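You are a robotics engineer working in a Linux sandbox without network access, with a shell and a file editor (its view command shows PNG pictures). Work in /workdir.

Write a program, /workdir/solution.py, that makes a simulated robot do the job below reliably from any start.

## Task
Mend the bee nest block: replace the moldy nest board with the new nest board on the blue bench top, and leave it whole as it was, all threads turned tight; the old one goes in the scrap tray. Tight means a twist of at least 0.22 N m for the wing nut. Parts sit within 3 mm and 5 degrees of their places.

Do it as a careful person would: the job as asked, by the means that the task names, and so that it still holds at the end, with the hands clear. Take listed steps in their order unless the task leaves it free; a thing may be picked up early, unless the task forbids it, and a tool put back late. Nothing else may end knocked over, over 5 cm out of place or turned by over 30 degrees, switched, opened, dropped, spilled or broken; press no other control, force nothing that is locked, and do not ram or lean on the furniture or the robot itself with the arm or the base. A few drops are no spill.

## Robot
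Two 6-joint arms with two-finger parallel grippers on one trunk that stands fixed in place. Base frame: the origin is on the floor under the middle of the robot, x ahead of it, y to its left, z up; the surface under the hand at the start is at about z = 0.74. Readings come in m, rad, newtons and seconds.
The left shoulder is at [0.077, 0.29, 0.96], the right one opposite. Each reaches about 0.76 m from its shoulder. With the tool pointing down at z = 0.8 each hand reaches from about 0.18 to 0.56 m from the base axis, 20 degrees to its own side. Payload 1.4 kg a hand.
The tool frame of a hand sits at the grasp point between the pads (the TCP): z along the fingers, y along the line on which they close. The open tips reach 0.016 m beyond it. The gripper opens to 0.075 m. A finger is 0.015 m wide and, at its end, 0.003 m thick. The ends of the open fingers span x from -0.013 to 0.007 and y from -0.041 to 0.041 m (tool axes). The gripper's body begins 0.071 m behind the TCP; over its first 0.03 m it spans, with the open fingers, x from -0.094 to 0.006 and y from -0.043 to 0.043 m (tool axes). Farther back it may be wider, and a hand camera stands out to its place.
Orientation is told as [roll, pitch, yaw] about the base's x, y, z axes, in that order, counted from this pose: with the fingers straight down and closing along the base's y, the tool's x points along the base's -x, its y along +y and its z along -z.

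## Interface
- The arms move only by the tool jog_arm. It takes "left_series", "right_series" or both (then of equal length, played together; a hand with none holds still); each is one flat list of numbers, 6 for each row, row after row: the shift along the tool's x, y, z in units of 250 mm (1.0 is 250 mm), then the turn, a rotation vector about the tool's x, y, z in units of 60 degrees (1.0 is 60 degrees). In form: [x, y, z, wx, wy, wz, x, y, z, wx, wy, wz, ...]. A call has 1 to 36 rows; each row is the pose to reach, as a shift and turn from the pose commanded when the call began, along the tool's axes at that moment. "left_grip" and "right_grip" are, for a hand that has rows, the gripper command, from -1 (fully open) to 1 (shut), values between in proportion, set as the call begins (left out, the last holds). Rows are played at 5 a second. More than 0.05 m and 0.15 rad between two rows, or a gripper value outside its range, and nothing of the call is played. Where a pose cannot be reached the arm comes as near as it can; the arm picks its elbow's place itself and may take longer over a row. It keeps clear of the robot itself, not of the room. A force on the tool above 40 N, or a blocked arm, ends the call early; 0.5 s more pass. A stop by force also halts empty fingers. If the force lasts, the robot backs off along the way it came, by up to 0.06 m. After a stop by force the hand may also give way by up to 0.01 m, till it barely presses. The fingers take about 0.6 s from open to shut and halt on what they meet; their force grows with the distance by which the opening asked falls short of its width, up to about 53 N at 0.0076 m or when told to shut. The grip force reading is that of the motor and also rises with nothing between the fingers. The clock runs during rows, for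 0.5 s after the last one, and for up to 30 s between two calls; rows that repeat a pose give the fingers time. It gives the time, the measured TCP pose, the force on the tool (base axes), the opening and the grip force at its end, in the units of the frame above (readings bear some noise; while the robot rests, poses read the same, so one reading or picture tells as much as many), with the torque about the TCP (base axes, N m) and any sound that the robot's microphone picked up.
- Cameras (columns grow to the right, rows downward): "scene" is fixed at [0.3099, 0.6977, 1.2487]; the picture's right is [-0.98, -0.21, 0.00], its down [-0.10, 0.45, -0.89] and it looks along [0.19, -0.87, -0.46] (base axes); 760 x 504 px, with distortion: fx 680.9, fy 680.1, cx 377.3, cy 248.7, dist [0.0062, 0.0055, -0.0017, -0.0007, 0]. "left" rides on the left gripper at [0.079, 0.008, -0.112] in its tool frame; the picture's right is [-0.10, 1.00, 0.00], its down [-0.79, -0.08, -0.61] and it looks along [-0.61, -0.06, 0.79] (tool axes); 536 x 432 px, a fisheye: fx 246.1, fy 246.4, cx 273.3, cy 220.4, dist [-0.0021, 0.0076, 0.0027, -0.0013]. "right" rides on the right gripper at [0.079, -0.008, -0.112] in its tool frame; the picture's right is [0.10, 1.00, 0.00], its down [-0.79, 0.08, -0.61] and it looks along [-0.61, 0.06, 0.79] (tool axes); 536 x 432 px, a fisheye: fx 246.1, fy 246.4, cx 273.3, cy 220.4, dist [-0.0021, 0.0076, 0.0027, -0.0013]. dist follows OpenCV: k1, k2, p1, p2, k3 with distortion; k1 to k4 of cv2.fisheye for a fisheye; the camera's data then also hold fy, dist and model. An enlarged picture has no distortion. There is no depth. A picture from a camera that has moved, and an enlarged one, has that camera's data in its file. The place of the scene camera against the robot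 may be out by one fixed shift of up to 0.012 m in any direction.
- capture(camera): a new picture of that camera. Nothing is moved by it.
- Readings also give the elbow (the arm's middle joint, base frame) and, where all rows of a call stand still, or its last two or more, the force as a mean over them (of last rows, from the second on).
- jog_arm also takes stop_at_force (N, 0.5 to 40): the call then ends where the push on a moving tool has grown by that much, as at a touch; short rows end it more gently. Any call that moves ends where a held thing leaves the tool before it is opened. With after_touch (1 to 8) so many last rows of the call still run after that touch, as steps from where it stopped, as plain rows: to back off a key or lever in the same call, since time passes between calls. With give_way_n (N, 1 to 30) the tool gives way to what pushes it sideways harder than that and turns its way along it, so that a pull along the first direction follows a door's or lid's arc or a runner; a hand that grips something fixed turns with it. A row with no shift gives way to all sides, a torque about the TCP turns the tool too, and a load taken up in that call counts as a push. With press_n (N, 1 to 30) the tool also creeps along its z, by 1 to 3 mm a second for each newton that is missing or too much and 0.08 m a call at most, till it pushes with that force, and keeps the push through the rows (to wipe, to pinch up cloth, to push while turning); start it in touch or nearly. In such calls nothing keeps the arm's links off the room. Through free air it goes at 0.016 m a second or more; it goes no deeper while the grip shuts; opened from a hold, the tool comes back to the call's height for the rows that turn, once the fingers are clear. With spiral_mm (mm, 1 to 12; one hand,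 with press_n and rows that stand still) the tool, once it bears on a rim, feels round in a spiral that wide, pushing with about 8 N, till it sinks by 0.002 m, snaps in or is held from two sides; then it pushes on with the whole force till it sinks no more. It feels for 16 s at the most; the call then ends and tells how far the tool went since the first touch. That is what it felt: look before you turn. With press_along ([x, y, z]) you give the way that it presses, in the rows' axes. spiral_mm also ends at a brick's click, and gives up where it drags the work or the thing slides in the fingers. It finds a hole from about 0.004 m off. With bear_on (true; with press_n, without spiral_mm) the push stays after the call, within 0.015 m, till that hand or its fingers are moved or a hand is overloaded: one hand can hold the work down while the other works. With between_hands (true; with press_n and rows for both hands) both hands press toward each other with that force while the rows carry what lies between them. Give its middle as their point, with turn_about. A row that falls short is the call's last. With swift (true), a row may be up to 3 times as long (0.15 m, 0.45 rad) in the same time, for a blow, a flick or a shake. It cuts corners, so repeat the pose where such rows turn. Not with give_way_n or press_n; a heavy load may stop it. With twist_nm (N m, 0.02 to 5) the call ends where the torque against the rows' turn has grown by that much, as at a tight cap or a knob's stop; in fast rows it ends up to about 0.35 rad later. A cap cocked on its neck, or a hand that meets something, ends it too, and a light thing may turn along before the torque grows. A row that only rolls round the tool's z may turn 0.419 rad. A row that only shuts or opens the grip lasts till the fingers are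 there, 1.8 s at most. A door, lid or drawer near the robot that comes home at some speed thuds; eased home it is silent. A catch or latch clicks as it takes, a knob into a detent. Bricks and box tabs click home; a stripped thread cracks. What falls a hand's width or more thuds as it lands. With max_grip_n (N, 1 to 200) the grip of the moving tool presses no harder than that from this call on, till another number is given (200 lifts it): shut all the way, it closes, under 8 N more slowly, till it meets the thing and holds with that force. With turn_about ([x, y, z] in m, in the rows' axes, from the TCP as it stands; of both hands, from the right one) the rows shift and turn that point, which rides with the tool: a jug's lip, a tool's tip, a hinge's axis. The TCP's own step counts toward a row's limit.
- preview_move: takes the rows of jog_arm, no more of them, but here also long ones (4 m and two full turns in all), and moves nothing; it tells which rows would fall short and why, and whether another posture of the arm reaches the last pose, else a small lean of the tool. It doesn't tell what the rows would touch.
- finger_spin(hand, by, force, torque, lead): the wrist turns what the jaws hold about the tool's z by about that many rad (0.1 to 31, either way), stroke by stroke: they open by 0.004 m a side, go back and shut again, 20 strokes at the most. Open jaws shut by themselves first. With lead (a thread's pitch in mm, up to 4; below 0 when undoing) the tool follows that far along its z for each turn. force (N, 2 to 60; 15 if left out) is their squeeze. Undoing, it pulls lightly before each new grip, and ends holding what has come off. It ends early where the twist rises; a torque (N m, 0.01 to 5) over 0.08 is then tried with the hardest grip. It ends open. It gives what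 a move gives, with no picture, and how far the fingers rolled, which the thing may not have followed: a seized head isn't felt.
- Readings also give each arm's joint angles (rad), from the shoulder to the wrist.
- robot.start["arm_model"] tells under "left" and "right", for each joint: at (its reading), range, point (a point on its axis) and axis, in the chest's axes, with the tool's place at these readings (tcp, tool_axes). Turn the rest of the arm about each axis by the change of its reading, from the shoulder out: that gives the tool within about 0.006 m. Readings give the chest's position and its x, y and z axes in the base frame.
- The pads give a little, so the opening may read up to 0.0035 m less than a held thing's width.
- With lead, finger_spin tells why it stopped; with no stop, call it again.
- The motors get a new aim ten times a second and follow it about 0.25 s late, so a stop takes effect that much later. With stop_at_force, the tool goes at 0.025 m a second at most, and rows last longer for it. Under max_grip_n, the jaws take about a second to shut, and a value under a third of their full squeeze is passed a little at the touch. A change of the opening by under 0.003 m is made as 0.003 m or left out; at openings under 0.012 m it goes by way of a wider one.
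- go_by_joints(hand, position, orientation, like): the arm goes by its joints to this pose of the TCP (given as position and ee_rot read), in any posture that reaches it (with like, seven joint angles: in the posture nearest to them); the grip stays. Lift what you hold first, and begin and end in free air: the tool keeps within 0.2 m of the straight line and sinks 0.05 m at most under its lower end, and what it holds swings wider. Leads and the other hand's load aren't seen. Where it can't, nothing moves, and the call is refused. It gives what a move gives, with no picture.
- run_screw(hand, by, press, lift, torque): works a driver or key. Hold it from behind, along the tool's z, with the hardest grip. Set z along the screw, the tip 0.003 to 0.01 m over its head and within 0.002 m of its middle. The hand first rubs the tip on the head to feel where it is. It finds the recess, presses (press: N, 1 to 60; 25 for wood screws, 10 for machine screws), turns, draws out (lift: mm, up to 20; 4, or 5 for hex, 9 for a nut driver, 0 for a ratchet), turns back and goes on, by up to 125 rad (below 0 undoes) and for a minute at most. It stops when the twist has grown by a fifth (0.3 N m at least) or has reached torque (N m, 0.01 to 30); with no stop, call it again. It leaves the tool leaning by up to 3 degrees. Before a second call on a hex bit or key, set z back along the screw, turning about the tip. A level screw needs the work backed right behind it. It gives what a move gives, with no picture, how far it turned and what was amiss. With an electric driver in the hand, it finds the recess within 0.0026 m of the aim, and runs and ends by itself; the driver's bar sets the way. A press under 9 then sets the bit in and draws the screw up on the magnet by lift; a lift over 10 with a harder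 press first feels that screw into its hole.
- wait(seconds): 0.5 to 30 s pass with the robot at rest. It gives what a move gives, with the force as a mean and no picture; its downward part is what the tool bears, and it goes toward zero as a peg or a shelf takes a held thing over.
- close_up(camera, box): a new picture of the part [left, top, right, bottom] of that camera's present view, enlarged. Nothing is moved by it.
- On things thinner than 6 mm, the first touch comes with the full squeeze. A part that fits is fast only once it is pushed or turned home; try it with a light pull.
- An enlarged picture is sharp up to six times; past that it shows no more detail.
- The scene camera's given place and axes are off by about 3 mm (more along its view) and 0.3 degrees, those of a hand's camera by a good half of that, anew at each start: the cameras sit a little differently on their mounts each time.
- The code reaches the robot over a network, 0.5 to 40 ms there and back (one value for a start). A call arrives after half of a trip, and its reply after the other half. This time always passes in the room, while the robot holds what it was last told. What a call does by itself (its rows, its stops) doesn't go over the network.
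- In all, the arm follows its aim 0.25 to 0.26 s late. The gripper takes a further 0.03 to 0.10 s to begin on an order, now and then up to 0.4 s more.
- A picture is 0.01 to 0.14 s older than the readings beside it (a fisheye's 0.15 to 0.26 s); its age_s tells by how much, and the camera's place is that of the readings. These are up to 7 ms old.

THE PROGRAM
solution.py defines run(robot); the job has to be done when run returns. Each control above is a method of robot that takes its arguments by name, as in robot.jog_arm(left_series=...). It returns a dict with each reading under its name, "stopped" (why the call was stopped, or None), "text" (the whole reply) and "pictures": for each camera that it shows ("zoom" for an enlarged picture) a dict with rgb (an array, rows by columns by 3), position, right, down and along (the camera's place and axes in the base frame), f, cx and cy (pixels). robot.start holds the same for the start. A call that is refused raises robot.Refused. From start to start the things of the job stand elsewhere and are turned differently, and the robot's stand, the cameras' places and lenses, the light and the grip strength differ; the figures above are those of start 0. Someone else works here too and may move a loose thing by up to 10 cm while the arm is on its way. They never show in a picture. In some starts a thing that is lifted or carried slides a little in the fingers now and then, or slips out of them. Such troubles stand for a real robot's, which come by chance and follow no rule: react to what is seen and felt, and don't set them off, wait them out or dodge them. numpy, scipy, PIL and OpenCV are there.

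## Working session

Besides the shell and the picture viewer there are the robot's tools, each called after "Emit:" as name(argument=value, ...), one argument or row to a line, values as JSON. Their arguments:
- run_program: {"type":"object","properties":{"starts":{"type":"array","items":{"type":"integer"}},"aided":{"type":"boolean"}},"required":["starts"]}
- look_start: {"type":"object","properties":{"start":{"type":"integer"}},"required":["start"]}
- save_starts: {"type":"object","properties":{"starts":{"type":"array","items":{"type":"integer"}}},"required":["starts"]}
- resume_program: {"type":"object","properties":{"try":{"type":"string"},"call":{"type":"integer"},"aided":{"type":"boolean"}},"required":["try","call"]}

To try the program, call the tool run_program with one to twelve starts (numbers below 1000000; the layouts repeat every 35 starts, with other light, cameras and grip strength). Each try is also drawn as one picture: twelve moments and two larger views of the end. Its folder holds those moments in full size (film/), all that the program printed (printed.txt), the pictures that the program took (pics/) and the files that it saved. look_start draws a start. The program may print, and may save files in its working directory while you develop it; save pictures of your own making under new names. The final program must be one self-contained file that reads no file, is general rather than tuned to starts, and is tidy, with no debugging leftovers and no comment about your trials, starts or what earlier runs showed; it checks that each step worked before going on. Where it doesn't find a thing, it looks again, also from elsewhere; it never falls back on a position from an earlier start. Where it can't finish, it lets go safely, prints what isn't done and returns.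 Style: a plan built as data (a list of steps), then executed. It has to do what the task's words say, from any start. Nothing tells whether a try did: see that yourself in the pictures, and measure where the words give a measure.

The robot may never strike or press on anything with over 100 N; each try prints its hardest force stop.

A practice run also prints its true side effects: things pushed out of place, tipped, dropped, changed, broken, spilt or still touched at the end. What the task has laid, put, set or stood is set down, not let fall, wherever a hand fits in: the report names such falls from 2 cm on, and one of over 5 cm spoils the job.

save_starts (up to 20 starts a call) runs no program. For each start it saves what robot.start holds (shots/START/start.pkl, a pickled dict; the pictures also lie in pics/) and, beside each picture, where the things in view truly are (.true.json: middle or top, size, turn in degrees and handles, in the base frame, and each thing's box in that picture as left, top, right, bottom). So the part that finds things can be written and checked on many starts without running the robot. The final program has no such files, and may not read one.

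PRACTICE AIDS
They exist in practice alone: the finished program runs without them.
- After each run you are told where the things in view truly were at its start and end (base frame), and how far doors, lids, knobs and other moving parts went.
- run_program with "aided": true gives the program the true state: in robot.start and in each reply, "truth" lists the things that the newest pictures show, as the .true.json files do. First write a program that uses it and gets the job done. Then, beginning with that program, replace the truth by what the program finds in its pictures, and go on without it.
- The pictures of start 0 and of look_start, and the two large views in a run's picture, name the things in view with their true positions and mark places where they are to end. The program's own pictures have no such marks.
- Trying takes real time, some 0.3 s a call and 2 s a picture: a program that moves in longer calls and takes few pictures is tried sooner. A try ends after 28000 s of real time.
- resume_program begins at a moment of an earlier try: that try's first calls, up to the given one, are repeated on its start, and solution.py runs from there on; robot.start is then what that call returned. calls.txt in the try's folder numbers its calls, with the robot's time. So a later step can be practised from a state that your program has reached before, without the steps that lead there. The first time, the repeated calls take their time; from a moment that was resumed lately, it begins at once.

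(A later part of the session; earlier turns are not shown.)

Emit:
run_program(
  starts=[205,202,15,22,8,16],
  aided=true,
)

```text
start 205: the program ran to its end; ended at 860 s after 562 calls; force stops 0; side effects: none; picture: runs/037_start205/film.png
truly, at the start (base frame, m): nest board middle [0.405, -0.065, 0.769], turned -30.0 degrees; nest board middle [0.405, -0.065, 0.784], turned -30.0 degrees; nest board middle [0.559, 0.11, 0.747], turned -12.0 degrees; nest board middle [0.405, -0.065, 0.814], turned -30.0 degrees; nest board middle [0.405, -0.065, 0.829], turned -30.0 degrees; roof board middle [0.405, -0.065, 0.845], turned -30.0 degrees; wing nut middle [0.376, -0.115, 0.862], turned -30.0 degrees; wing nut middle [0.434, -0.015, 0.862], turned -30.0 degrees; moldy nest board middle [0.405, -0.065, 0.799], turned -30.0 degrees; scrap tray top [0.434, -0.299, 0.744], turned -58.0 degrees; nest block foot middle [0.405, -0.065, 0.804], turned -30.0 degrees; scrap tray middle [0.434, -0.299, 0.751], turned -58.0 degrees; escape cone middle [0.27, -0.5, 0.766], turned -90.0 degrees
truly, at the end (base frame, m): nest board middle [0.402, -0.066, 0.769], turned -29.0 degrees; nest board middle [0.402, -0.066, 0.784], turned -29.0 degrees; nest board middle [0.402, -0.067, 0.799], turned -29.0 degrees; nest board middle [0.402, -0.067, 0.814], turned -29.0 degrees; nest board middle [0.402, -0.066, 0.829], turned -29.0 degrees; roof board middle [0.402, -0.067, 0.845], turned -29.0 degrees; wing nut middle [0.317, -0.217, 0.749], turned -60.0 degrees; wing nut middle [0.319, 0.082, 0.749], turned -40.0 degrees; moldy nest board middle [0.433, -0.3, 0.751], turned -57.0 degrees; scrap tray top [0.434, -0.299, 0.744], turned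 -58.0 degrees; escape cone middle [0.27, -0.5, 0.766], turned -90.0 degrees; escape cone middle [0.27, -0.57, 0.766], turned -90.0 degrees; scrap tray middle [0.434, -0.299, 0.751], turned -58.0 degrees; short batten middle [0.457, -0.527, 0.749], turned 0.0 degrees; short batten middle [0.457, -0.58, 0.749], turned 0.0 degrees
drag the new nest board (560.0 108.6 740.0 | 78.5 t0.0) to (560.0 108.6 740.0 | 78.5 t0.0) got (557.7 106.5 740.0 | 78.3 t0.0) ease 0.46 TRUE d[ 1.3  3.5 -0.5] yaw -0 tilt 0
drag the roof (279.1 -40.2 740.0 | 60.1 t0.0) to (319.1 -40.2 740.0 | 60.1 t0.0) got (288.2 -43.9 740.0 | 57.9 t0.0) ease 0.35 TRUE d[0.8 2.9 0. ] yaw -1 tilt 0
562 860s end real 830 s

start 202: the program ran to its end; ended at 849 s after 546 calls; force stops 0; side effects: none; picture: runs/037_start202/film.png
truly, at the start (base frame, m): nest board middle [0.405, -0.065, 0.769], turned -30.0 degrees; nest board middle [0.405, -0.065, 0.784], turned -30.0 degrees; nest board middle [0.525, 0.129, 0.747], turned 83.0 degrees; nest board middle [0.405, -0.065, 0.814], turned -30.0 degrees; nest board middle [0.405, -0.065, 0.829], turned -30.0 degrees; roof board middle [0.405, -0.065, 0.845], turned -30.0 degrees; wing nut middle [0.376, -0.115, 0.862], turned -30.0 degrees; wing nut middle [0.434, -0.015, 0.862], turned -30.0 degrees; moldy nest board middle [0.405, -0.065, 0.799], turned -30.0 degrees; scrap tray top [0.493, -0.326, 0.744], turned -88.0 degrees; nest block foot middle [0.405, -0.065, 0.804], turned -30.0 degrees; scrap tray middle [0.493, -0.326, 0.751], turned -88.0 degrees; escape cone middle [0.27, -0.5, 0.766], turned -90.0 degrees
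truly, at the end (base frame, m): nest board middle [0.408, -0.064, 0.769], turned -30.0 degrees; nest board middle [0.408, -0.065, 0.784], turned -30.0 degrees; nest board middle [0.407, -0.064, 0.799], turned -30.0 degrees; nest board middle [0.408, -0.064, 0.814], turned -30.0 degrees; nest board middle [0.408, -0.064, 0.829], turned -30.0 degrees; roof board middle [0.408, -0.064, 0.845], turned -30.0 degrees; wing nut middle [0.342, -0.218, 0.749], turned -59.0 degrees; wing nut middle [0.34, 0.059, 0.749], turned 61.0 degrees; moldy nest board middle [0.494, -0.326, 0.751], turned -88.0 degrees; scrap tray top [0.493, -0.326, 0.744], turned -88.0 degrees; escape cone middle [0.27, -0.5, 0.766], turned -90.0 degrees; escape cone middle [0.27, -0.57, 0.766], turned -90.0 degrees; mini hive roof middle [0.32, 0.55, 0.755], turned -90.0 degrees; mini frame middle [0.5, 0.477, 0.795], turned -90.0 degrees; frame feeder middle [0.5, 0.432, 0.795], turned -90.0 degrees; short batten middle [0.457, -0.527, 0.749], turned 0.0 degrees
drag the new nest board (526.7 125.5 740.0 | 172.7 t0.0) to (526.7 45.5 740.0 | 172.7 t0.0) got (529.6 71.7 740.0 | 169.3 t0.0) ease 0.97 TRUE d[ 1.4  8.3 -0.5] yaw 1 tilt 0
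drag the roof (520.9 -160.3 740.0 | 39.8 t0.0) to (460.9 -180.3 740.0 | 39.8 t0.0) got (500.8 -166.9 740.0 | 39.6 t0.0) ease 0.97 TRUE d[2.2 2.9 0. ] yaw 0 tilt 0
546 849s end real 803 s

start 15: the program ran to its end; ended at 911 s after 573 calls; force stops 0; side effects: nest foot was pushed out of place; picture: runs/037_start15/film.png
truly, at the start (base frame, m): nest board middle [0.455, -0.015, 0.769], turned -30.0 degrees; nest board middle [0.455, -0.015, 0.784], turned -30.0 degrees; nest board middle [0.548, 0.159, 0.747], turned -108.0 degrees; nest board middle [0.455, -0.015, 0.814], turned -30.0 degrees; nest board middle [0.455, -0.015, 0.829], turned -30.0 degrees; roof board middle [0.455, -0.015, 0.845], turned -30.0 degrees; wing nut middle [0.426, -0.065, 0.862], turned -30.0 degrees; wing nut middle [0.484, 0.035, 0.862], turned -30.0 degrees; moldy nest board middle [0.455, -0.015, 0.799], turned -30.0 degrees; scrap tray top [0.427, -0.261, 0.744], turned -95.0 degrees; nest block foot middle [0.455, -0.015, 0.804], turned -30.0 degrees; scrap tray middle [0.427, -0.261, 0.751], turned -95.0 degrees; escape cone middle [0.32, -0.45, 0.766], turned -90.0 degrees
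truly, at the end (base frame, m): nest board middle [0.393, 0.009, 0.769], turned -50.0 degrees; nest board middle [0.393, 0.009, 0.784], turned -50.0 degrees; nest board middle [0.393, 0.009, 0.799], turned 130.0 degrees; nest board middle [0.393, 0.009, 0.814], turned -50.0 degrees; nest board middle [0.393, 0.009, 0.829], turned -50.0 degrees; roof board middle [0.393, 0.008, 0.845], turned -50.0 degrees; wing nut middle [0.306, -0.133, 0.749], turned -82.0 degrees; wing nut middle [0.359, 0.112, 0.749], turned -142.0 degrees; moldy nest board middle [0.427, -0.262, 0.751], turned -95.0 degrees; scrap tray top [0.427, -0.261, 0.744], turned -95.0 degrees; escape cone middle [0.32, -0.45, 0.766], turned -90.0 degrees; escape cone middle [0.32, -0.52, 0.766], turned -90.0 degrees; mini hive roof middle [0.37, 0.6, 0.755], turned -90.0 degrees; scrap tray middle [0.427, -0.261, 0.751], turned -95.0 degrees; frame feeder middle [0.55, 0.482, 0.795], turned -90.0 degrees; mini frame middle [0.55, 0.527, 0.795], turned -90.0 degrees
drag the roof (578.0 -99.9 740.0 | 19.8 t0.0) to (558.0 -79.9 740.0 | 19.8 t0.0) got (571.2 -97.4 740.0 | 19.1 t0.0) ease 0.91 TRUE d[-12.2 -20.6   0. ] yaw -2 tilt 0
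573 911s end real 846 s

start 22: the program ran to its end; ended at 1165 s after 732 calls; force stops 0; side effects: nest foot was pushed out of place; picture: runs/037_start22/film.png
truly, at the start (base frame, m): nest board middle [0.455, -0.065, 0.769], turned -30.0 degrees; nest board middle [0.455, -0.065, 0.784], turned -30.0 degrees; nest board middle [0.525, 0.107, 0.747], turned 106.0 degrees; nest board middle [0.455, -0.065, 0.814], turned -30.0 degrees; nest board middle [0.455, -0.065, 0.829], turned -30.0 degrees; roof board middle [0.455, -0.065, 0.845], turned -30.0 degrees; wing nut middle [0.426, -0.115, 0.862], turned -30.0 degrees; wing nut middle [0.484, -0.015, 0.862], turned -30.0 degrees; moldy nest board middle [0.455, -0.065, 0.799], turned -30.0 degrees; scrap tray top [0.419, -0.304, 0.744], turned -110.0 degrees; scrap tray middle [0.419, -0.304, 0.751], turned -110.0 degrees; nest block foot middle [0.455, -0.065, 0.804], turned -30.0 degrees; escape cone middle [0.32, -0.5, 0.766], turned -90.0 degrees
truly, at the end (base frame, m): nest board middle [0.397, -0.085, 0.769], turned -30.0 degrees; nest board middle [0.397, -0.085, 0.784], turned -30.0 degrees; nest board middle [0.397, -0.085, 0.799], turned 150.0 degrees; nest board middle [0.397, -0.085, 0.814], turned -30.0 degrees; nest board middle [0.397, -0.085, 0.829], turned -30.0 degrees; roof board middle [0.397, -0.085, 0.845], turned 150.0 degrees; wing nut middle [0.513, -0.207, 0.749], turned -101.0 degrees; wing nut middle [0.352, 0.087, 0.749], turned -56.0 degrees; moldy nest board middle [0.418, -0.306, 0.751], turned -110.0 degrees; scrap tray top [0.419, -0.304, 0.744], turned -110.0 degrees; escape cone middle [0.32, -0.5, 0.766], turned -90.0 degrees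; escape cone middle [0.32, -0.57, 0.766], turned -90.0 degrees; mini hive roof middle [0.37, 0.55, 0.755], turned -90.0 degrees; scrap tray middle [0.419, -0.304, 0.751], turned -110.0 degrees; mini frame middle [0.55, 0.477, 0.795], turned -90.0 degrees; frame feeder middle [0.55, 0.432, 0.795], turned -90.0 degrees
drag the new nest board (528.5 113.2 740.0 | 16.8 t0.0) to (468.5 133.2 740.0 | 16.8 t0.0) got (498.0 127.0 740.0 | 14.9 t0.0) ease 0.90 TRUE d[-2.  -4.  -0.5] yaw -1 tilt 0
drag the roof (359.0 178.0 740.0 | 20.0 t0.0) to (359.0 158.0 740.0 | 20.0 t0.0) got (362.3 174.8 740.0 | 20.1 t0.0) ease 0.90 TRUE d[-2.3 -2.8  0. ] yaw -1 tilt 0
drag the roof (336.0 14.2 740.0 | 48.0 t0.0) to (316.0 14.2 740.0 | 48.0 t0.0) got (337.7 12.4 740.0 | 48.1 t0.0) ease -0.10 TRUE d[-3.7 -3.4  0. ] yaw -1 tilt 180
drag the roof (337.7 12.4 740.0 | 48.1 t0.0) to (317.7 12.4 740.0 | 48.1 t0.0) got (338.3 11.9 740.0 | 48.1 t0.0) ease -0.13 TRUE d[-4.3 -2.9  0. ] yaw -1 tilt 180
drag the roof (338.3 11.9 740.0 | 48.1 t0.0) to (318.3 11.9 740.0 | 48.1 t0.0) got (337.6 11.6 740.0 | 48.3 t0.0) ease -0.11 TRUE d[-3.6 -2.6  0. ] yaw -1 tilt 180
drag the roof (337.6 11.6 740.0 | 48.3 t0.0) to (317.6 11.6 740.0 | 48.3 t0.0) got (336.2 11.5 740.0 | 47.9 t0.0) ease -0.05 TRUE d[-3.2 -2.5  0. ] yaw -1 tilt 180
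732 1165s end real 1101 s

start 8: the program ran to its end; ended at 789 s after 551 calls; force stops 0; side effects: none; picture: runs/037_start8/film.png
truly, at the start (base frame, m): nest board middle [0.405, 0.035, 0.769], turned -30.0 degrees; nest board middle [0.405, 0.035, 0.784], turned -30.0 degrees; nest board middle [0.349, 0.294, 0.747], turned 95.0 degrees; nest board middle [0.405, 0.035, 0.814], turned -30.0 degrees; nest board middle [0.405, 0.035, 0.829], turned -30.0 degrees; roof board middle [0.405, 0.035, 0.845], turned -30.0 degrees; wing nut middle [0.376, -0.015, 0.862], turned -30.0 degrees; wing nut middle [0.434, 0.085, 0.862], turned -30.0 degrees; moldy nest board middle [0.405, 0.035, 0.799], turned -30.0 degrees; scrap tray top [0.439, -0.235, 0.744], turned -97.0 degrees; nest block foot middle [0.405, 0.035, 0.804], turned -30.0 degrees; scrap tray middle [0.439, -0.235, 0.751], turned -97.0 degrees; escape cone middle [0.27, -0.4, 0.766], turned -90.0 degrees; short batten middle [0.457, -0.427, 0.749], turned 0.0 degrees; escape cone middle [0.27, -0.47, 0.766], turned -90.0 degrees; short batten middle [0.457, -0.48, 0.749], turned 0.0 degrees
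truly, at the end (base frame, m): nest board middle [0.388, 0.037, 0.769], turned -23.0 degrees; nest board middle [0.388, 0.037, 0.784], turned -23.0 degrees; nest board middle [0.376, 0.269, 0.747], turned 92.0 degrees; nest board middle [0.275, 0.112, 0.778], turned -29.0 degrees; nest board middle [0.276, 0.111, 0.763], turned -28.0 degrees; roof board middle [0.279, 0.11, 0.748], turned -28.0 degrees; wing nut middle [0.504, -0.05, 0.749], turned -98.0 degrees; wing nut middle [0.476, 0.192, 0.749], turned -38.0 degrees; moldy nest board middle [0.439, -0.235, 0.751], turned -97.0 degrees; scrap tray top [0.439, -0.235, 0.744], turned -97.0 degrees; escape cone middle [0.27, -0.4, 0.766], turned -90.0 degrees; escape cone middle [0.27, -0.47, 0.766], turned -90.0 degrees; short batten middle [0.457, -0.427, 0.749], turned 0.0 degrees; short batten middle [0.457, -0.48, 0.749], turned 0.0 degrees; scrap tray middle [0.439, -0.235, 0.751], turned -97.0 degrees; long batten middle [0.247, -0.785, 0.749], turned -90.0 degrees
drag the new nest board (355.6 284.7 740.0 | 3.7 t0.0) to (295.6 224.7 740.0 | 3.7 t0.0) got (316.3 241.0 740.0 | 12.5 t0.0) ease 0.56 TRUE d[-6.3 10.  -0.5] yaw 2 tilt 0
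538 766s not done: put the new nest board on the block; put nest board 4 on the block; put nest board 5 on the block; push out; put the roof on the block
551 789s end real 830 s

start 16: the program ran to its end; ended at 1143 s after 895 calls; force stops 0; side effects: none; picture: runs/037_start16/film.png
truly, at the start (base frame, m): nest board middle [0.505, 0.135, 0.769], turned -30.0 degrees; nest board middle [0.505, 0.135, 0.784], turned -30.0 degrees; nest board middle [0.605, 0.367, 0.747], turned -86.0 degrees; nest board middle [0.505, 0.135, 0.814], turned -30.0 degrees; nest board middle [0.505, 0.135, 0.829], turned -30.0 degrees; roof board middle [0.505, 0.135, 0.845], turned -30.0 degrees; wing nut middle [0.476, 0.085, 0.862], turned -30.0 degrees; wing nut middle [0.534, 0.185, 0.862], turned -30.0 degrees; moldy nest board middle [0.505, 0.135, 0.799], turned -30.0 degrees; scrap tray top [0.469, -0.144, 0.744], turned -68.0 degrees; nest block foot middle [0.505, 0.135, 0.804], turned -30.0 degrees; scrap tray middle [0.469, -0.144, 0.751], turned -68.0 degrees; escape cone middle [0.37, -0.3, 0.766], turned -90.0 degrees; escape cone middle [0.37, -0.37, 0.766], turned -90.0 degrees
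truly, at the end (base frame, m): nest board middle [0.472, 0.128, 0.769], turned -27.0 degrees; nest board middle [0.472, 0.129, 0.784], turned -27.0 degrees; nest board middle [0.514, 0.105, 0.778], turned 153.0 degrees; nest board middle [0.416, 0.281, 0.778], turned -92.0 degrees; nest board middle [0.417, 0.306, 0.763], turned -91.0 degrees; roof board middle [0.417, 0.314, 0.748], turned -90.0 degrees; wing nut middle [0.398, -0.025, 0.749], turned -60.0 degrees; wing nut middle [0.379, 0.213, 0.749], turned -120.0 degrees; moldy nest board middle [0.465, -0.146, 0.751], turned -68.0 degrees; scrap tray top [0.469, -0.144, 0.744], turned -68.0 degrees; escape cone middle [0.37, -0.37, 0.766], turned -90.0 degrees; escape cone middle [0.37, -0.3, 0.766], turned -90.0 degrees; long batten middle [0.347, -0.685, 0.749], turned -90.0 degrees; long batten middle [0.4, -0.685, 0.749], turned -90.0 degrees; short batten middle [0.557, -0.38, 0.749], turned 0.0 degrees; short batten middle [0.557, -0.327, 0.749], turned 0.0 degrees
drag the new nest board (588.8 374.3 740.0 | 4.9 t0.0) to (448.8 414.3 740.0 | 4.9 t0.0) got (479.8 408.5 740.0 | 4.3 t0.0) ease -0.16 TRUE d[ 21.2 -10.5  -0.5] yaw -0 tilt 0
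drag the new nest board (479.8 408.5 740.0 | 4.3 t0.0) to (479.8 428.5 740.0 | 4.3 t0.0) got (481.7 409.0 740.0 | 4.5 t0.0) ease -0.10 TRUE d[ 19.3 -11.   -0.5] yaw -0 tilt 0
drag the new nest board (481.7 409.0 740.0 | 4.5 t0.0) to (481.7 429.0 740.0 | 4.5 t0.0) got (482.0 408.9 740.0 | 4.4 t0.0) ease -0.11 TRUE d[19.  -9.9 -0.5] yaw -0 tilt 0
drag the new nest board (482.0 408.9 740.0 | 4.4 t0.0) to (502.0 408.9 740.0 | 4.4 t0.0) got (482.4 407.1 740.0 | 4.4 t0.0) ease -0.19 TRUE d[18.6 -8.1 -0.5] yaw -0 tilt 0
drag the new nest board (482.4 407.1 740.0 | 4.4 t0.0) to (502.4 407.1 740.0 | 4.4 t0.0) got (483.0 408.0 740.0 | 4.7 t0.0) ease -0.11 TRUE d[19.  -9.  -0.5] yaw -1 tilt 0
drag the new nest board (483.0 408.0 740.0 | 4.7 t0.0) to (483.0 428.0 740.0 | 4.7 t0.0) got (482.7 409.7 740.0 | 4.9 t0.0) ease -0.04 TRUE d[ 19.3 -10.7  -0.5] yaw -1 tilt 0
892 1138s not done: put the new nest board on the block; put nest board 4 on the block; put nest board 5 on the block; push out; put the roof on the block
895 1142s end real 1307 s
```

```bash
cd /workdir/runs; for s in 205 202 15 22 8 16; do echo "=== $s"; grep "##\|SLIP\|on rods\|lose\|STOP\|SOUND" 037_start$s/log.txt | sed -n '7,$p' | cut -c1-170 | awk '{k=$0; sub(/^ *[0-9]+ +[0-9.]+/,"",k); if(k!=p) print; p=k}' | head -60; done
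```

```text
=== 205
 226  422.9 SLIP the roof at 127
 227  424.2 ## trying to lay the roof aside: slip
 229  426.1  lose the roof (404.2 -68.6 867.1 | 61.3 t0.3) -> (404.2 -68.6 867.1 | 61.3 t0.3) block
 234  429.3  on rods? the roof True (404.8 -67.6 837.0 | 61.3 t0.0) TRUE d[-1.8  0.6  0. ] yaw -0 tilt 0
 256  460.7 ## done: lay the roof aside
 266  474.3 SLIP nest board 5 at 104
 267  475.6 ## trying to lay nest board 5 aside: slip
 269  477.4  lose nest board 5 (404.9 -68.4 843.6 | 61.4 t0.1) -> (404.9 -68.4 843.6 | 61.4 t0.1) block
 274  481.5  on rods? nest board 5 True (405.2 -68.6 822.0 | 61.3 t0.0) TRUE d[-2.2  2.6 -0.5] yaw -0 tilt 0
 297  513.0 ## done: lay nest board 5 aside
 306  525.3 SLIP nest board 4 at 86
 307  526.6 ## trying to lay nest board 4 aside: slip
 309  528.5  lose nest board 4 (404.4 -68.7 826.3 | 61.3 t0.1) -> (404.4 -68.7 826.3 | 61.3 t0.1) block
 314  532.7  on rods? nest board 4 True (404.5 -68.9 807.0 | 61.3 t0.0) TRUE d[-1.5  2.9 -0.5] yaw -0 tilt 0
 338  566.4 ## done: lay nest board 4 aside
 366  607.0 ## done: put the moldy board in the scrap tray
 382  632.1 ## done: push out
 425  684.2 SLIP the new nest board at 94
 426  685.6 ## trying to put the new nest board on the block: slip
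 427  686.5  lose the new nest board (402.4 -68.0 834.5 | 61.3 t0.1) -> (402.4 -68.0 834.5 | 61.3 t0.1) block
 433  691.5  on rods? the new nest board True (401.3 -68.3 792.0 | 60.9 t0.0) TRUE d[ 0.7  1.3 -0.5] yaw 0 tilt 0
 433  691.5 ## done: put the new nest board on the block
 462  731.2 SLIP nest board 4 at 109
 463  732.5 ## trying to put nest board 4 on the block: slip
 465  734.4  lose nest board 4 (401.5 -68.2 849.2 | 61.2 t0.1) -> (401.5 -68.2 849.2 | 61.2 t0.1) block
 470  738.0  on rods? nest board 4 True (402.7 -67.2 807.0 | 60.9 t0.0) TRUE d[-0.7  0.2 -0.5] yaw 0 tilt 0
 470  738.0 ## done: put nest board 4 on the block
 497  770.7 SLIP nest board 5 at 96
 498  772.0 ## trying to put nest board 5 on the block: slip
 500  773.9  lose nest board 5 (401.5 -68.4 836.5 | 61.2 t0.3) -> (401.5 -68.4 836.5 | 61.2 t0.3) block
 505  777.7  on rods? nest board 5 True (401.0 -68.2 822.0 | 61.0 t0.0) TRUE d[ 1.   2.2 -0.5] yaw 0 tilt 0
 505  777.7 ## done: put nest board 5 on the block
 520  803.8 ## done: push out
 551  845.7 SLIP the roof at 105
 552  847.0 ## trying to put the roof on the block: slip
 554  848.8  lose the roof (401.8 -67.3 845.0 | 61.1 t0.2) -> (401.8 -67.3 845.0 | 61.1 t0.2) block
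 559  852.9  on rods? the roof True (401.7 -66.7 837.0 | 61.0 t0.0) TRUE d[ 0.3 -0.3  0. ] yaw 0 tilt 0
 559  852.9 ## done: put the roof on the block
 562  859.6 ## done: take the hands away
 562  859.6 ## end real 830 s
=== 202
 229  430.4 SLIP the roof at 127
 230  431.7 ## trying to lay the roof aside: slip
 232  433.6  lose the roof (406.2 -66.2 866.9 | 59.9 t0.4) -> (406.2 -66.2 866.9 | 59.9 t0.4) block
 239  436.8  on rods? the roof True (406.5 -65.8 837.0 | 59.9 t0.0) TRUE d[1.5 1.8 0. ] yaw 0 tilt 0
 262  471.6 ## done: lay the roof aside
 273  486.9 SLIP nest board 5 at 127
 274  488.3 ## trying to lay nest board 5 aside: slip
 276  490.1  lose nest board 5 (406.4 -66.9 867.1 | 59.8 t0.1) -> (406.4 -66.9 867.1 | 59.8 t0.1) block
 281  493.4  on rods? nest board 5 True (406.4 -66.7 822.0 | 59.9 t0.0) TRUE d[ 1.6  2.7 -0.5] yaw 0 tilt 0
 304  525.1 ## done: lay nest board 5 aside
 329  560.9 ## done: lay nest board 4 aside
 356  599.8 ## done: put the moldy board in the scrap tray
 370  624.5 ## done: push out
 423  691.5 ## done: put the new nest board on the block
 456  738.0 ## done: put nest board 4 on the block
 488  776.7 SLIP nest board 5 at 107
 489  778.0 ## trying to put nest board 5 on the block: slip
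 491  779.9  lose nest board 5 (406.2 -65.5 847.0 | 59.8 t0.5) -> (406.2 -65.5 847.0 | 59.8 t0.5) block
 496  783.6  on rods? nest board 5 True (408.0 -63.9 822.0 | 59.9 t0.0) TRUE d[-0.  -0.1 -0.5] yaw 0 tilt 0
 496  783.6 ## done: put nest board 5 on the block
 511  805.6 ## done: push out
 542  841.0 ## done: put the roof on the block
 546  848.7 ## done: take the hands away
 546  848.7 ## end real 803 s
=== 15
 247  470.4 SLIP the roof at 130
 248  471.7 ## trying to lay the roof aside: slip
 249  472.7  lose the roof (447.7 8.9 870.1 | 63.0 t0.3) -> (447.7 8.9 870.1 | 63.0 t0.3) block
 255  477.1  on rods? the roof True (447.7 9.2 844.0 | 62.9 t0.0) TRUE d[ -9.7 -15.2  -1. ] yaw -2 tilt 4
 282  519.5 ## done: lay the roof aside
 285  522.9 ## trying to lay nest board 5 aside: the block is not where it was
 319  569.8 ## done: lay nest board 5 aside
 347  609.5 ## done: lay nest board 4 aside
 358  625.9 SLIP the moldy board at 88
 359  627.2 ## trying to put the moldy board in the scrap tray: slip
 361  629.1  lose the moldy board (399.4 22.9 828.0 | 42.0 t0.3) -> (399.4 22.9 828.0 | 42.0 t0.3) block
 366  633.2  on rods? the moldy board True (399.5 23.9 792.0 | 42.3 t0.0) TRUE d[ -6.5 -14.9  -0.5] yaw -2 tilt 0
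 395  675.7 ## done: put the moldy board in the scrap tray
 411  702.6 ## trying to push out: the new nest board is not where it was
 419  708.5 ## done: push out
 444  743.5 SLIP the new nest board at 105
 445  744.9 ## trying to put the new nest board on the block: slip
 446  745.9  lose the new nest board (399.9 20.5 845.4 | 42.2 t0.3) -> (399.9 20.5 845.4 | 42.2 t0.3) block
 452  750.7  on rods? the new nest board True (400.2 20.4 792.0 | 42.3 t0.0) TRUE d[ -7.2 -11.4  -0.5] yaw -2 tilt 0
 452  750.7 ## done: put the new nest board on the block
 483  795.1 SLIP nest board 4 at 100
 484  796.5 ## trying to put nest board 4 on the block: slip
 486  798.4  lose nest board 4 (400.2 22.4 839.9 | 41.8 t0.3) -> (400.2 22.4 839.9 | 41.8 t0.3) block
 491  802.3  on rods? nest board 4 True (400.6 24.0 807.0 | 41.9 t0.0) TRUE d[ -7.6 -15.   -0.5] yaw -2 tilt 0
 491  802.3 ## done: put nest board 4 on the block
 528  850.5 ## done: put nest board 5 on the block
 543  872.3 ## done: push out
 569  903.2 ## done: put the roof on the block
 573  911.4 ## done: take the hands away
 573  911.4 ## end real 846 s
=== 22
 242  451.6 SLIP the roof at 119
 243  453.0 ## trying to lay the roof aside: slip
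 245  454.8  lose the roof (402.3 -80.2 859.6 | 61.3 t0.5) -> (402.3 -80.2 859.6 | 61.3 t0.5) block
 250  458.3  on rods? the roof True (402.8 -79.7 837.0 | 61.0 t0.0) TRUE d[-5.8 -5.3  0. ] yaw -1 tilt 0
 271  491.0 ## done: lay the roof aside
 281  505.6 SLIP nest board 5 at 117
 282  506.9 ## trying to lay nest board 5 aside: slip
 284  508.8  lose nest board 5 (401.7 -79.3 856.5 | 61.1 t0.5) -> (401.7 -79.3 856.5 | 61.1 t0.5) block
 289  512.6  on rods? nest board 5 True (402.0 -78.6 822.0 | 61.1 t0.0) TRUE d[-5.  -5.4 -0.5] yaw -1 tilt 0
 311  544.9 ## done: lay nest board 5 aside
 321  559.8 SLIP nest board 4 at 105
 322  561.1 ## trying to lay nest board 4 aside: slip
 324  563.0  lose nest board 4 (403.0 -79.1 845.5 | 61.1 t0.1) -> (403.0 -79.1 845.5 | 61.1 t0.1) block
 329  567.1  on rods? nest board 4 True (404.0 -78.0 807.0 | 61.0 t0.0) TRUE d[-7.  -7.  -0.5] yaw -1 tilt 0
 353  602.3 ## done: lay nest board 4 aside
 366  622.7 SLIP the moldy board at 122
 367  624.0 ## trying to put the moldy board in the scrap tray: slip
 369  625.9  lose the moldy board (404.2 -77.4 862.6 | 61.2 t0.3) -> (404.2 -77.4 862.6 | 61.2 t0.3) block
 378  629.5  on rods? the moldy board True (400.8 -81.5 792.0 | 62.2 t0.0) TRUE d[-2.8 -3.5 -0.5] yaw -2 tilt 0
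 407  673.6 ## done: put the moldy board in the scrap tray
 421  697.0 ## done: push out
 475  771.6 ## done: put the new nest board on the block
 532  848.3 ## done: put nest board 4 on the block
 563  888.5 ## done: put nest board 5 on the block
 578  912.0 ## done: push out
 591  935.7 STOP stopped in row 11 (right hand): the held thing left the tool; the commanded pose is now the measured one
 591  935.7 ## trying to put the roof on the block: the right arm stopped short: stopped in row 11 (right hand): the held thing left the tool; the commanded pose is now t
 594  938.3  lose the roof (401.5 91.6 891.5 | 33.9 t2.5) -> (401.5 91.6 740.0 | 33.9 t0.0) 
 616  970.3 ## trying to put the roof on the block: there is no free spot within reach for the roof
 728 1157.2 ## done: put the roof on the block
 732 1164.8 ## done: take the hands away
 732 1164.8 ## end real 1101 s
=== 8
 253  460.2 ## done: lay the roof aside
 264  475.4 SLIP nest board 5 at 124
 265  476.7 ## trying to lay nest board 5 aside: slip
 266  477.7  lose nest board 5 (387.9 27.2 864.4 | 65.3 t0.5) -> (387.9 27.2 864.4 | 65.3 t0.5) block
 272  482.0  on rods? nest board 5 True (387.6 26.3 822.0 | 65.4 t0.0) TRUE d[ 2.4 11.7 -0.5] yaw 2 tilt 0
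 295  513.7 ## done: lay nest board 5 aside
 308  532.4 SLIP nest board 4 at 127
 309  533.7 ## trying to lay nest board 4 aside: slip
 310  534.6  lose nest board 4 (387.6 26.5 867.3 | 65.2 t0.4) -> (387.6 26.5 867.3 | 65.2 t0.4) block
 316  538.8  on rods? nest board 4 True (387.1 26.2 807.0 | 65.1 t0.0) TRUE d[ 2.9 10.8 -0.5] yaw 2 tilt 0
 340  572.1 ## done: lay nest board 4 aside
 375  628.1 ## done: put the moldy board in the scrap tray
 390  652.6 ## done: push out
 403  667.0 ## trying to put the new nest board on the block: the block is not where it was
 538  766.2 ## not done: put the new nest board on the block; put nest board 4 on the block; put nest board 5 on the block; push out; put the roof on the block
 551  788.9 ## done: take the hands away
 551  788.9 ## end real 830 s
=== 16
 245  448.2 SLIP the roof at 119
 246  449.5 ## trying to lay the roof aside: slip
 247  450.5  lose the roof (457.3 136.4 858.9 | 63.0 t0.2) -> (457.3 136.4 858.9 | 63.0 t0.2) block
 253  455.1  on rods? the roof True (457.5 136.3 837.0 | 63.1 t0.0) TRUE d[16.5 -7.3  0. ] yaw -0 tilt 0
 274  486.5 ## done: lay the roof aside
 284  500.8 SLIP nest board 5 at 113
 285  502.2 ## trying to lay nest board 5 aside: slip
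 286  503.1  lose nest board 5 (457.4 135.5 853.4 | 63.0 t0.3) -> (457.4 135.5 853.4 | 63.0 t0.3) block
 293  508.0  on rods? nest board 5 True (456.2 132.8 822.0 | 64.0 t0.0) TRUE d[18.8 -3.8 -0.5] yaw -2 tilt 0
 318  542.4 ## done: lay nest board 5 aside
 330  560.3 SLIP nest board 4 at 111
 331  561.7 ## trying to lay nest board 4 aside: slip
 332  562.6  lose nest board 4 (459.1 144.1 850.9 | 63.8 t0.4) -> (459.1 144.1 850.9 | 63.8 t0.4) block
 338  567.3  on rods? nest board 4 True (459.6 143.7 807.0 | 64.0 t0.0) TRUE d[ 14.4 -13.7  -0.5] yaw -1 tilt 0
 362  602.3 ## done: lay nest board 4 aside
 378  626.5 SLIP the moldy board at 63
 379  628.2 ## trying to put the moldy board in the scrap tray: slip
 381  630.1  lose the moldy board (454.1 137.5 803.4 | 63.2 t0.8) -> (454.1 137.5 803.4 | 63.2 t0.8) block
 386  634.8  on rods? the moldy board True (454.4 139.3 792.0 | 63.3 t0.0) TRUE d[ 18.6 -10.3  -0.5] yaw -0 tilt 0
 419  682.9 ## done: put the moldy board in the scrap tray
 434  710.5 ## done: push out
 447  727.7 ## trying to put the new nest board on the block: there is no free spot within reach for the new nest board
 525  842.5 ## trying to put the new nest board on the block: the block is not where it was
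 556  870.9 SLIP the new nest board at 134
 557  872.3  lose the new nest board (455.7 131.3 874.6 | 64.2 t0.1) -> (455.7 131.3 874.6 | 64.2 t0.1) block
 575  876.5  on rods? the new nest board False (462.2 137.8 874.6 | 63.8 t0.1) TRUE d[  9.8  -8.8 -98.1] yaw -1 tilt 0
 601  887.3  on rods? the new nest board False (468.9 135.9 874.6 | 63.9 t0.1) TRUE d[  3.1  -6.9 -98.1] yaw -1 tilt 0
 622  910.8 ## trying to put the new nest board on the block: the fingers missed the new nest board
 709  987.9 ## trying to put the new nest board on the block: the new nest board is not where it was
 878 1120.8 ## trying to put the new nest board on the block: there is no free spot within reach for the new nest board
 892 1137.6 ## not done: put the new nest board on the block; put nest board 4 on the block; put nest board 5 on the block; push out; put the roof on the block
 895 1142.5 ## done: take the hands away
 895 1142.5 ## end real 1307 s
```

```bash
cd /workdir/runs; awk '$1>=383 && $1<=425' 037_start8/log.txt | cut -c1-190 | head -70
```

```text
 383  640.7    fit the new nest board l q 0.85 d [-0.3  0.  -1.  11.   2.2  0.3] sd [0.1 0.1 0.2 4.2 2.7 0.9] 
 383  640.7    learn (357.6 285.0 740.0 | 3.8 t0.0) TRUE d[-8.6  9.  -0.5] yaw 1 tilt 0 
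 384  642.3     line l go [ 0.7 -1.2  0.2] err [-0.6  0.7 -0.3 -1.8  0.2  0.3]
 385  643.7     grip 0 -> 0.0 F 45.1 moved [-0.  -0.1  0.  -0.4  0.1 -0. ]
 386  645.4     line l go [ 0.6 -0.7 -8.7] err [-4.   1.   2.3  3.3  9.8  0.4]
 387  648.9     line l go [-58.  -61.3  -2.3] err [  5.2   2.3   0.2  13.3 -17.2   2.1]
 388  651.2     line l go [ 0.  0. 45.] err [0.9 0.1 0.3 1.8 0.3 0.2]
 389  652.6     grip 75 -> 74.7 F 0.1 moved [-0.2  0.2  0.1  1.2  1.   0.1]
 390  652.6    fit the new nest board l q 0.88 d [ 15.2  13.4  -0.6   9.3   3.5 153.3] sd [0.1 0.1 0.3 6.5 3.1 1.2] 
 390  652.6    learn (316.3 241.0 740.0 | 12.5 t0.0) TRUE d[-6.3 10.  -0.5] yaw 2 tilt 0 
 390  652.6 ## done: push out
 390  652.6  transfer the new nest board 0.74 left grasp (0.0 0.0 20.0 | 180.0 t180.0) (384.7 27.1 792.0 | 65.0 t0.0)
 391  654.6   travel l (315.1 240.0 800.0 | -167.2 t179.8) err [-1.2 -1.1  0.   3.4  1.6  5.2]
 392  654.6    fit the new nest board l q 0.82 d [-0.8  1.6 -0.3  0.5  6.3  1.3] sd [0.1 0.1 0.2 6.9 2.6 0.7] 
 392  654.6    learn (316.3 242.3 740.0 | 12.6 t0.0) TRUE d[-6.3  8.7 -0.5] yaw 1 tilt 0 
 393  656.5     line l go [  0.3   2.5 -18.4] err [-0.7 -0.4 -0.3  2.3 -0.4  4. ]
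 394  656.5    fit the new nest board l q 0.79 d [ 0.2 -0.3 -0.1 -0.8  3.   0.1] sd [0.1 0.1 0.1 6.4 2.3 0.7] 
 394  656.5    learn (316.9 242.1 740.0 | 12.6 t0.0) TRUE d[-6.9  8.9 -0.5] yaw 1 tilt 0 
 395  658.5     line l go [  1.    0.2 -21.9] err [-0.9  0.1 -0.2  1.8 -0.2  3. ]
 396  658.5    fit the new nest board l q 0.78 d [-0.1  0.2 -0.3 -1.4  0.9 -1. ] sd [0.1 0.1 0.1 6.7 2.6 0.7] 
 396  658.5    learn (316.9 242.3 740.0 | 12.5 t0.0) TRUE d[-6.9  8.7 -0.5] yaw 1 tilt 0 
 397  659.9     grip 0 -> 57.3 F 58.7 moved [ 0.1 -0.   0.1 -0.  -0.4 -0. ]
 398  662.1     line l go [ 0.  0. 35.] err [-0.8 -0.1 -0.6 -0.3 -1.9 -0.9]
 399  662.1    fit the new nest board l q 0.79 d [ 0.2 -0.   0.   1.   0.4  1.5] sd [0.1 0.1 0.2 9.4 2.8 0.7] 
 399  662.1   held the new nest board moved [ 0.2 -0.   0.   1.   0.4  1.5] w 57.3 (316.3 242.2 774.5 | 12.6 t0.1) TRUE d[-6.2  8.8  0. ] yaw 1 tilt 0
 400  667.0   travel l (384.2 27.1 905.0 | -114.6 t179.6) err [-0.1  0.8 -2.1  2.8  4.7  3.8]
 401  667.0    fit the new nest board l q 0.73 d [ 0.  -0.  -0.1 -1.5  0.4 -0.1] sd [0.1 0.1 0.1 9.4 2.7 0.7] 
 401  667.0   held the new nest board moved [ 0.  -0.  -0.1 -1.5  0.4 -0.1] w 57.3 (384.5 27.9 884.9 | 65.2 t0.2) TRUE d[ 1.5 12.1 -2.4] yaw 2 tilt 1
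 402  667.0    fit the block l q 0.39 d [-1.5 -2.7 -5.6  4.3 -1.6 -3.7] sd [ 0.1  0.3  1.2 13.   3.1  1.6] FAILED
 403  667.0    fit the block l none FAILED
 403  667.0 ## trying to put the new nest board on the block: the block is not where it was
 405  670.0     line l go [ 0.  0. 15.] err [-0.6  0.4 -2.4  3.1  4.6  0. ]
 408  670.9    fit the block r q 0.79 d [ -1.6   2.9  -6.2   3.8   7.  176.6] sd [0.8 0.1 0.5 2.6 2.3 1.1] 
 408  670.9    learn (381.4 28.5 740.0 | 65.3 t0.0) TRUE d[ 7.6  8.5 -0.5] yaw 2 tilt 0 
 408  670.9  spot? the block right True (381.4 28.5 740.0 | 65.3 t0.0) TRUE d[ 7.6  8.5 -0.5] yaw 2 tilt 0
 408  670.9  transfer the new nest board 1.00 left grasp (-0.8 0.0 20.1 | -179.9 t179.8) (381.4 28.5 792.0 | 65.3 t0.0)
 409  673.7   travel l (381.6 28.2 907.1 | -114.6 t179.6) err [ 0.6  0.4 -0.   2.1  4.   0.1]
 410  673.7    fit the new nest board l q 0.74 d [ 0.  -0.   0.   0.2 -0.1  0.1] sd [0.1 0.1 0.1 9.4 2.6 0.7] 
 410  673.7   held the new nest board moved [ 0.  -0.   0.   0.2 -0.1  0.1] w 57.3 (381.9 29.0 887.0 | 65.3 t0.3) TRUE d[ 1.  12.  -1.5] yaw 2 tilt 1
 411  673.7    fit the block l none FAILED
 412  673.7    fit the block l none FAILED
 412  673.7 ## trying to put the new nest board on the block: the block is not where it was
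 414  676.7     line l go [ 0.   0.  12.9] err [-0.2  0.1 -0.4  2.   3.   0. ]
 417  677.6    fit the block r q 0.79 d [  1.3   0.   -1.3   5.1  -0.2 173.8] sd [0.8 0.1 0.5 2.6 2.2 1.1] 
 417  677.6    learn (382.4 28.6 740.0 | 65.2 t0.0) TRUE d[ 6.6  8.4 -0.5] yaw 2 tilt 0 
 417  677.6  spot? the block right True (382.4 28.6 740.0 | 65.2 t0.0) TRUE d[ 6.6  8.4 -0.5] yaw 2 tilt 0
 417  677.6  transfer the new nest board 1.00 left grasp (-0.8 0.0 20.1 | -179.9 t179.8) (382.4 28.6 792.0 | 65.2 t0.0)
 418  680.3   travel l (382.9 27.4 909.5 | -114.5 t179.9) err [ 0.9 -0.4  2.3 -1.8 -2.   1.8]
 419  680.3    fit the new nest board l q 0.71 d [-0.   0.   0.   0.1 -0.1  0. ] sd [0.1 0.1 0.1 9.4 2.7 0.7] 
 419  680.3   held the new nest board moved [-0.   0.   0.   0.1 -0.1  0. ] w 57.3 (383.3 28.1 889.3 | 65.3 t0.2) TRUE d[ 0.7 11.9 -1.8] yaw 2 tilt 0
 420  680.3    fit the block l none FAILED
 421  680.3    fit the block l none FAILED
 421  680.3 ## trying to put the new nest board on the block: the block is not where it was
 423  683.0     line l go [ 0.   0.  10.5] err [-0.3  0.2 -1.1  2.6  4.   0. ]
```

```bash
cd /workdir/runs; awk '$1>=246 && $1<=290' 037_start15/log.txt | cut -c1-170 | head -80
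```

```text
 246  468.9     line l go [ 0.6 -0.2 13. ] err [-0.6  0.8 -1.5  2.4  3.7  0.8]
 247  470.4     line l go [ 0.6 -0.8 13. ] err [-0.2  0.5 -2.5  2.7  4.1  0.7]
 247  470.4 SLIP the roof at 130
 248  471.7     grip 70 -> 70.1 F 0.1 moved [ 0.  -0.   0.  -0.  -0.1 -0. ]
 248  471.7 ## trying to lay the roof aside: slip
 249  472.7  lose the roof (447.7 8.9 870.1 | 63.0 t0.3) -> (447.7 8.9 870.1 | 63.0 t0.3) block
 250  474.2     grip 75 -> 75.0 F 0.1 moved [ 0.  0.  0.  0. -0. -0.]
 251  476.2     line l go [ 0.   0.  31.7] err [-0.3  0.3  1.2 -1.  -1.4  0.2]
 254  477.1    fit the block l q 0.70 d [   0.6    0.2   -0.3   -2.5   -0.  -172.6] sd [0.1 0.1 0.4 2.3 2.4 1. ] 
 254  477.1    learn (447.7 9.2 740.0 | 63.1 t0.0) TRUE d[ -9.7 -15.2  -0.5] yaw -2 tilt 0 
 254  477.1  spot? the block left True (447.7 9.2 740.0 | 63.1 t0.0) TRUE d[ -9.7 -15.2  -0.5] yaw -2 tilt 0
 255  477.1    fit the roof l q 0.56 d [  5.1   0.    7.    2.3 -46.1  -4.5] sd [0.2 0.1 0.3 7.4 2.5 1.4] 
 255  477.1  on rods? the roof True (447.7 9.2 844.0 | 62.9 t0.0) TRUE d[ -9.7 -15.2  -1. ] yaw -2 tilt 4
 255  477.1  spot the roof 0.83 right grasp (-18.3 0.0 19.5 | 180.0 t164.0) (580.0 -100.0 740.0 | 20.0 t0.0)
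 257  489.4   travel r (439.7 -6.8 910.0 | -117.2 t163.8) err [ 0.4  0.4  1.5  2.4 -1.1 -0.8]
 258  489.4    fit the block r q 0.57 d [  0.7   1.2   0.7   3.7 -11.8  -3.9] sd [0.1 0.1 0.3 1.3 1.3 1.2] 
 258  489.4    learn (446.1 7.3 740.0 | 62.9 t0.0) TRUE d[ -8.1 -13.3  -0.5] yaw -2 tilt 0 
 259  491.5     line r go [ -1.4  -0.9 -24. ] err [ 1.   0.7  1.9  0.6 -3.4 -2.1]
 260  491.5    fit the block r q 0.55 d [  1.8  -0.2  -0.    0.6 -10.4   0.5] sd [0.1 0.1 0.3 1.3 1.3 1.3] FAILED
 261  491.5    fit the block r q 0.57 d [  1.8  -0.2  -0.    0.9 -10.8   1.2] sd [0.1 0.1 0.4 1.5 1.3 1.4] 
 261  491.5    learn (445.0 5.5 740.0 | 62.9 t0.0) TRUE d[ -7.  -11.5  -0.5] yaw -2 tilt 0 
 262  494.0     line r go [ -0.6  -0.5 -24.1] err [ 0.9  0.6  0.5  0.9 -4.8 -0.3]
 263  494.0    fit the block r q 0.50 d [ 1.7  0.5  0.5 -1.8 -7.4 -2.6] sd [0.1 0.1 0.3 1.3 1.3 1.3] FAILED
 264  494.0    fit the block r q 0.59 d [ 1.9  0.5  0.9 -2.1 -9.8 -0.4] sd [0.1 0.2 0.4 2.  1.9 1.9] 
 264  494.0    learn (443.3 5.0 740.0 | 62.8 t0.0) TRUE d[ -5.3 -11.   -0.5] yaw -2 tilt 0 
 265  495.8     line r go [-1.2  0.5  0.2] err [ 1.   0.1 -0.9 -1.4  0.3 -0.9]
 266  497.1     grip 0 -> 57.0 F 59.0 moved [ 0.  -0.1 -0.2 -0.5 -0.  -0.6]
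 267  498.7     line r go [-0.8  0.4 13. ] err [-0.6 -0.9 -4.6 -3.5  4.5  1.5]
 268  500.2     line r go [ 0.6  0.9 12.9] err [-0.  -0.4 -1.6 -3.9  5.7 -0.9]
 269  501.9     line r go [ 0.   0.4 12.9] err [-0.3 -0.6 -1.6 -4.3  6.4 -0.9]
 270  503.6     line r go [ 0.  0. 14.] err [-0.2 -0.2 -0.4 -3.   3.6 -0. ]
 271  503.6    fit the roof r q 0.89 d [  1.8   0.1  -1.   -0.7 -56.8   6.9] sd [0.1 0.1 0.1 5.6 1.9 0.9] 
 271  503.6   held the roof moved [  1.8   0.1  -1.   -0.7 -56.8   6.9] w 57.0 (443.2 5.6 887.2 | 63.1 t2.6) TRUE d[ -7.1 -12.3  -1.2] yaw -2 tilt 3
 272  507.8   travel r (571.8 -102.4 807.9 | -160.5 t164.8) err [  9.1   3.8   7.4  17.9 -40.2   0.2]
 273  507.8    fit the roof r q 0.94 d [-0.  -0.   0.  -0.9  0.3 -0. ] sd [0.1 0.1 0.1 4.8 1.2 0.8] 
 273  507.8   held the roof moved [-0.  -0.   0.  -0.9  0.3 -0. ] w 57.0 (589.9 -95.8 788.2 | 20.0 t2.5) TRUE d[  0.4 -14.    5.8] yaw -2 tilt 3
 274  509.8     line r go [ -9.1  -3.8 -25.4] err [  3.3   0.8   3.8   4.  -17.9  -1. ]
 275  511.6     line r go [ -3.3  -0.8 -19.8] err [-2.5 -0.7 -3.8 -1.5  9.4 -0.1]
 276  513.1     line r go [2.5 0.7 3.8] err [-0.8 -0.8 -2.9 -5.7  9.4 -1. ]
 277  515.1     line r go [ 0.8  0.8 -7.1] err [-2.3 -0.6  3.7 -1.1  9.1 -0.1]
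 279  517.4     grip 75 -> 75.0 F 0.1 moved [-0.4 -0.2  0.2 -0.6  0.7 -0.1]
 280  519.5     line r go [ 0.  0. 40.] err [-1.3 -0.4 -7.5 -4.1 11.6  0.2]
 281  519.5    fit the roof r q 0.08 d [ 2.1  2.3  1.6  0.4 -2.4 11.1] sd [ 0.5  0.2  0.7 10.1  7.6  2.3] FAILED
 282  519.5    fit the roof r q 0.92 d [-14.2  -0.9 -14.2  -8.7  62.   -0.5] sd [0.1 0.1 0.2 7.7 2.2 1.1] 
 282  519.5    learn (578.8 -100.4 740.0 | 19.9 t0.0) TRUE d[-18.8 -20.6   0. ] yaw -2 tilt 0 
 282  519.5 ## done: lay the roof aside
 282  519.5  transfer nest board 5 1.00 right grasp (-18.3 0.0 19.5 | 180.0 t164.0) (578.8 -100.4 756.0 | 19.9 t0.0)
 283  522.9   travel r (443.3 -14.0 913.7 | -117.4 t161.7) err [  8.6  -2.7   9.1  17.2 -49.8 -13.9]
 284  522.9    fit the block r q 0.07 d [  2.9  -2.8  -2.7 -12.    5.2 -21.4] sd [0.3 0.3 0.6 4.1 4.3 2.9] FAILED
 285  522.9    fit the block r q 0.07 d [ 19.4  10.3   2.1  13.4 -12.6  18.2] sd [0.4 0.5 0.7 5.4 4.2 2.9] FAILED
 285  522.9 ## trying to lay nest board 5 aside: the block is not where it was
 288  527.0     line r go [ 0.   0.  14.2] err [-0.9  0.4 -3.8 -2.3  3.2  1.9]
 290  527.0    fit the block r q 0.27 d [  17.9   36.4    4.8    0.3   58.9 -136.4] sd [0.2 0.2 0.3 2.1 2.6 1.7] FAILED
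```

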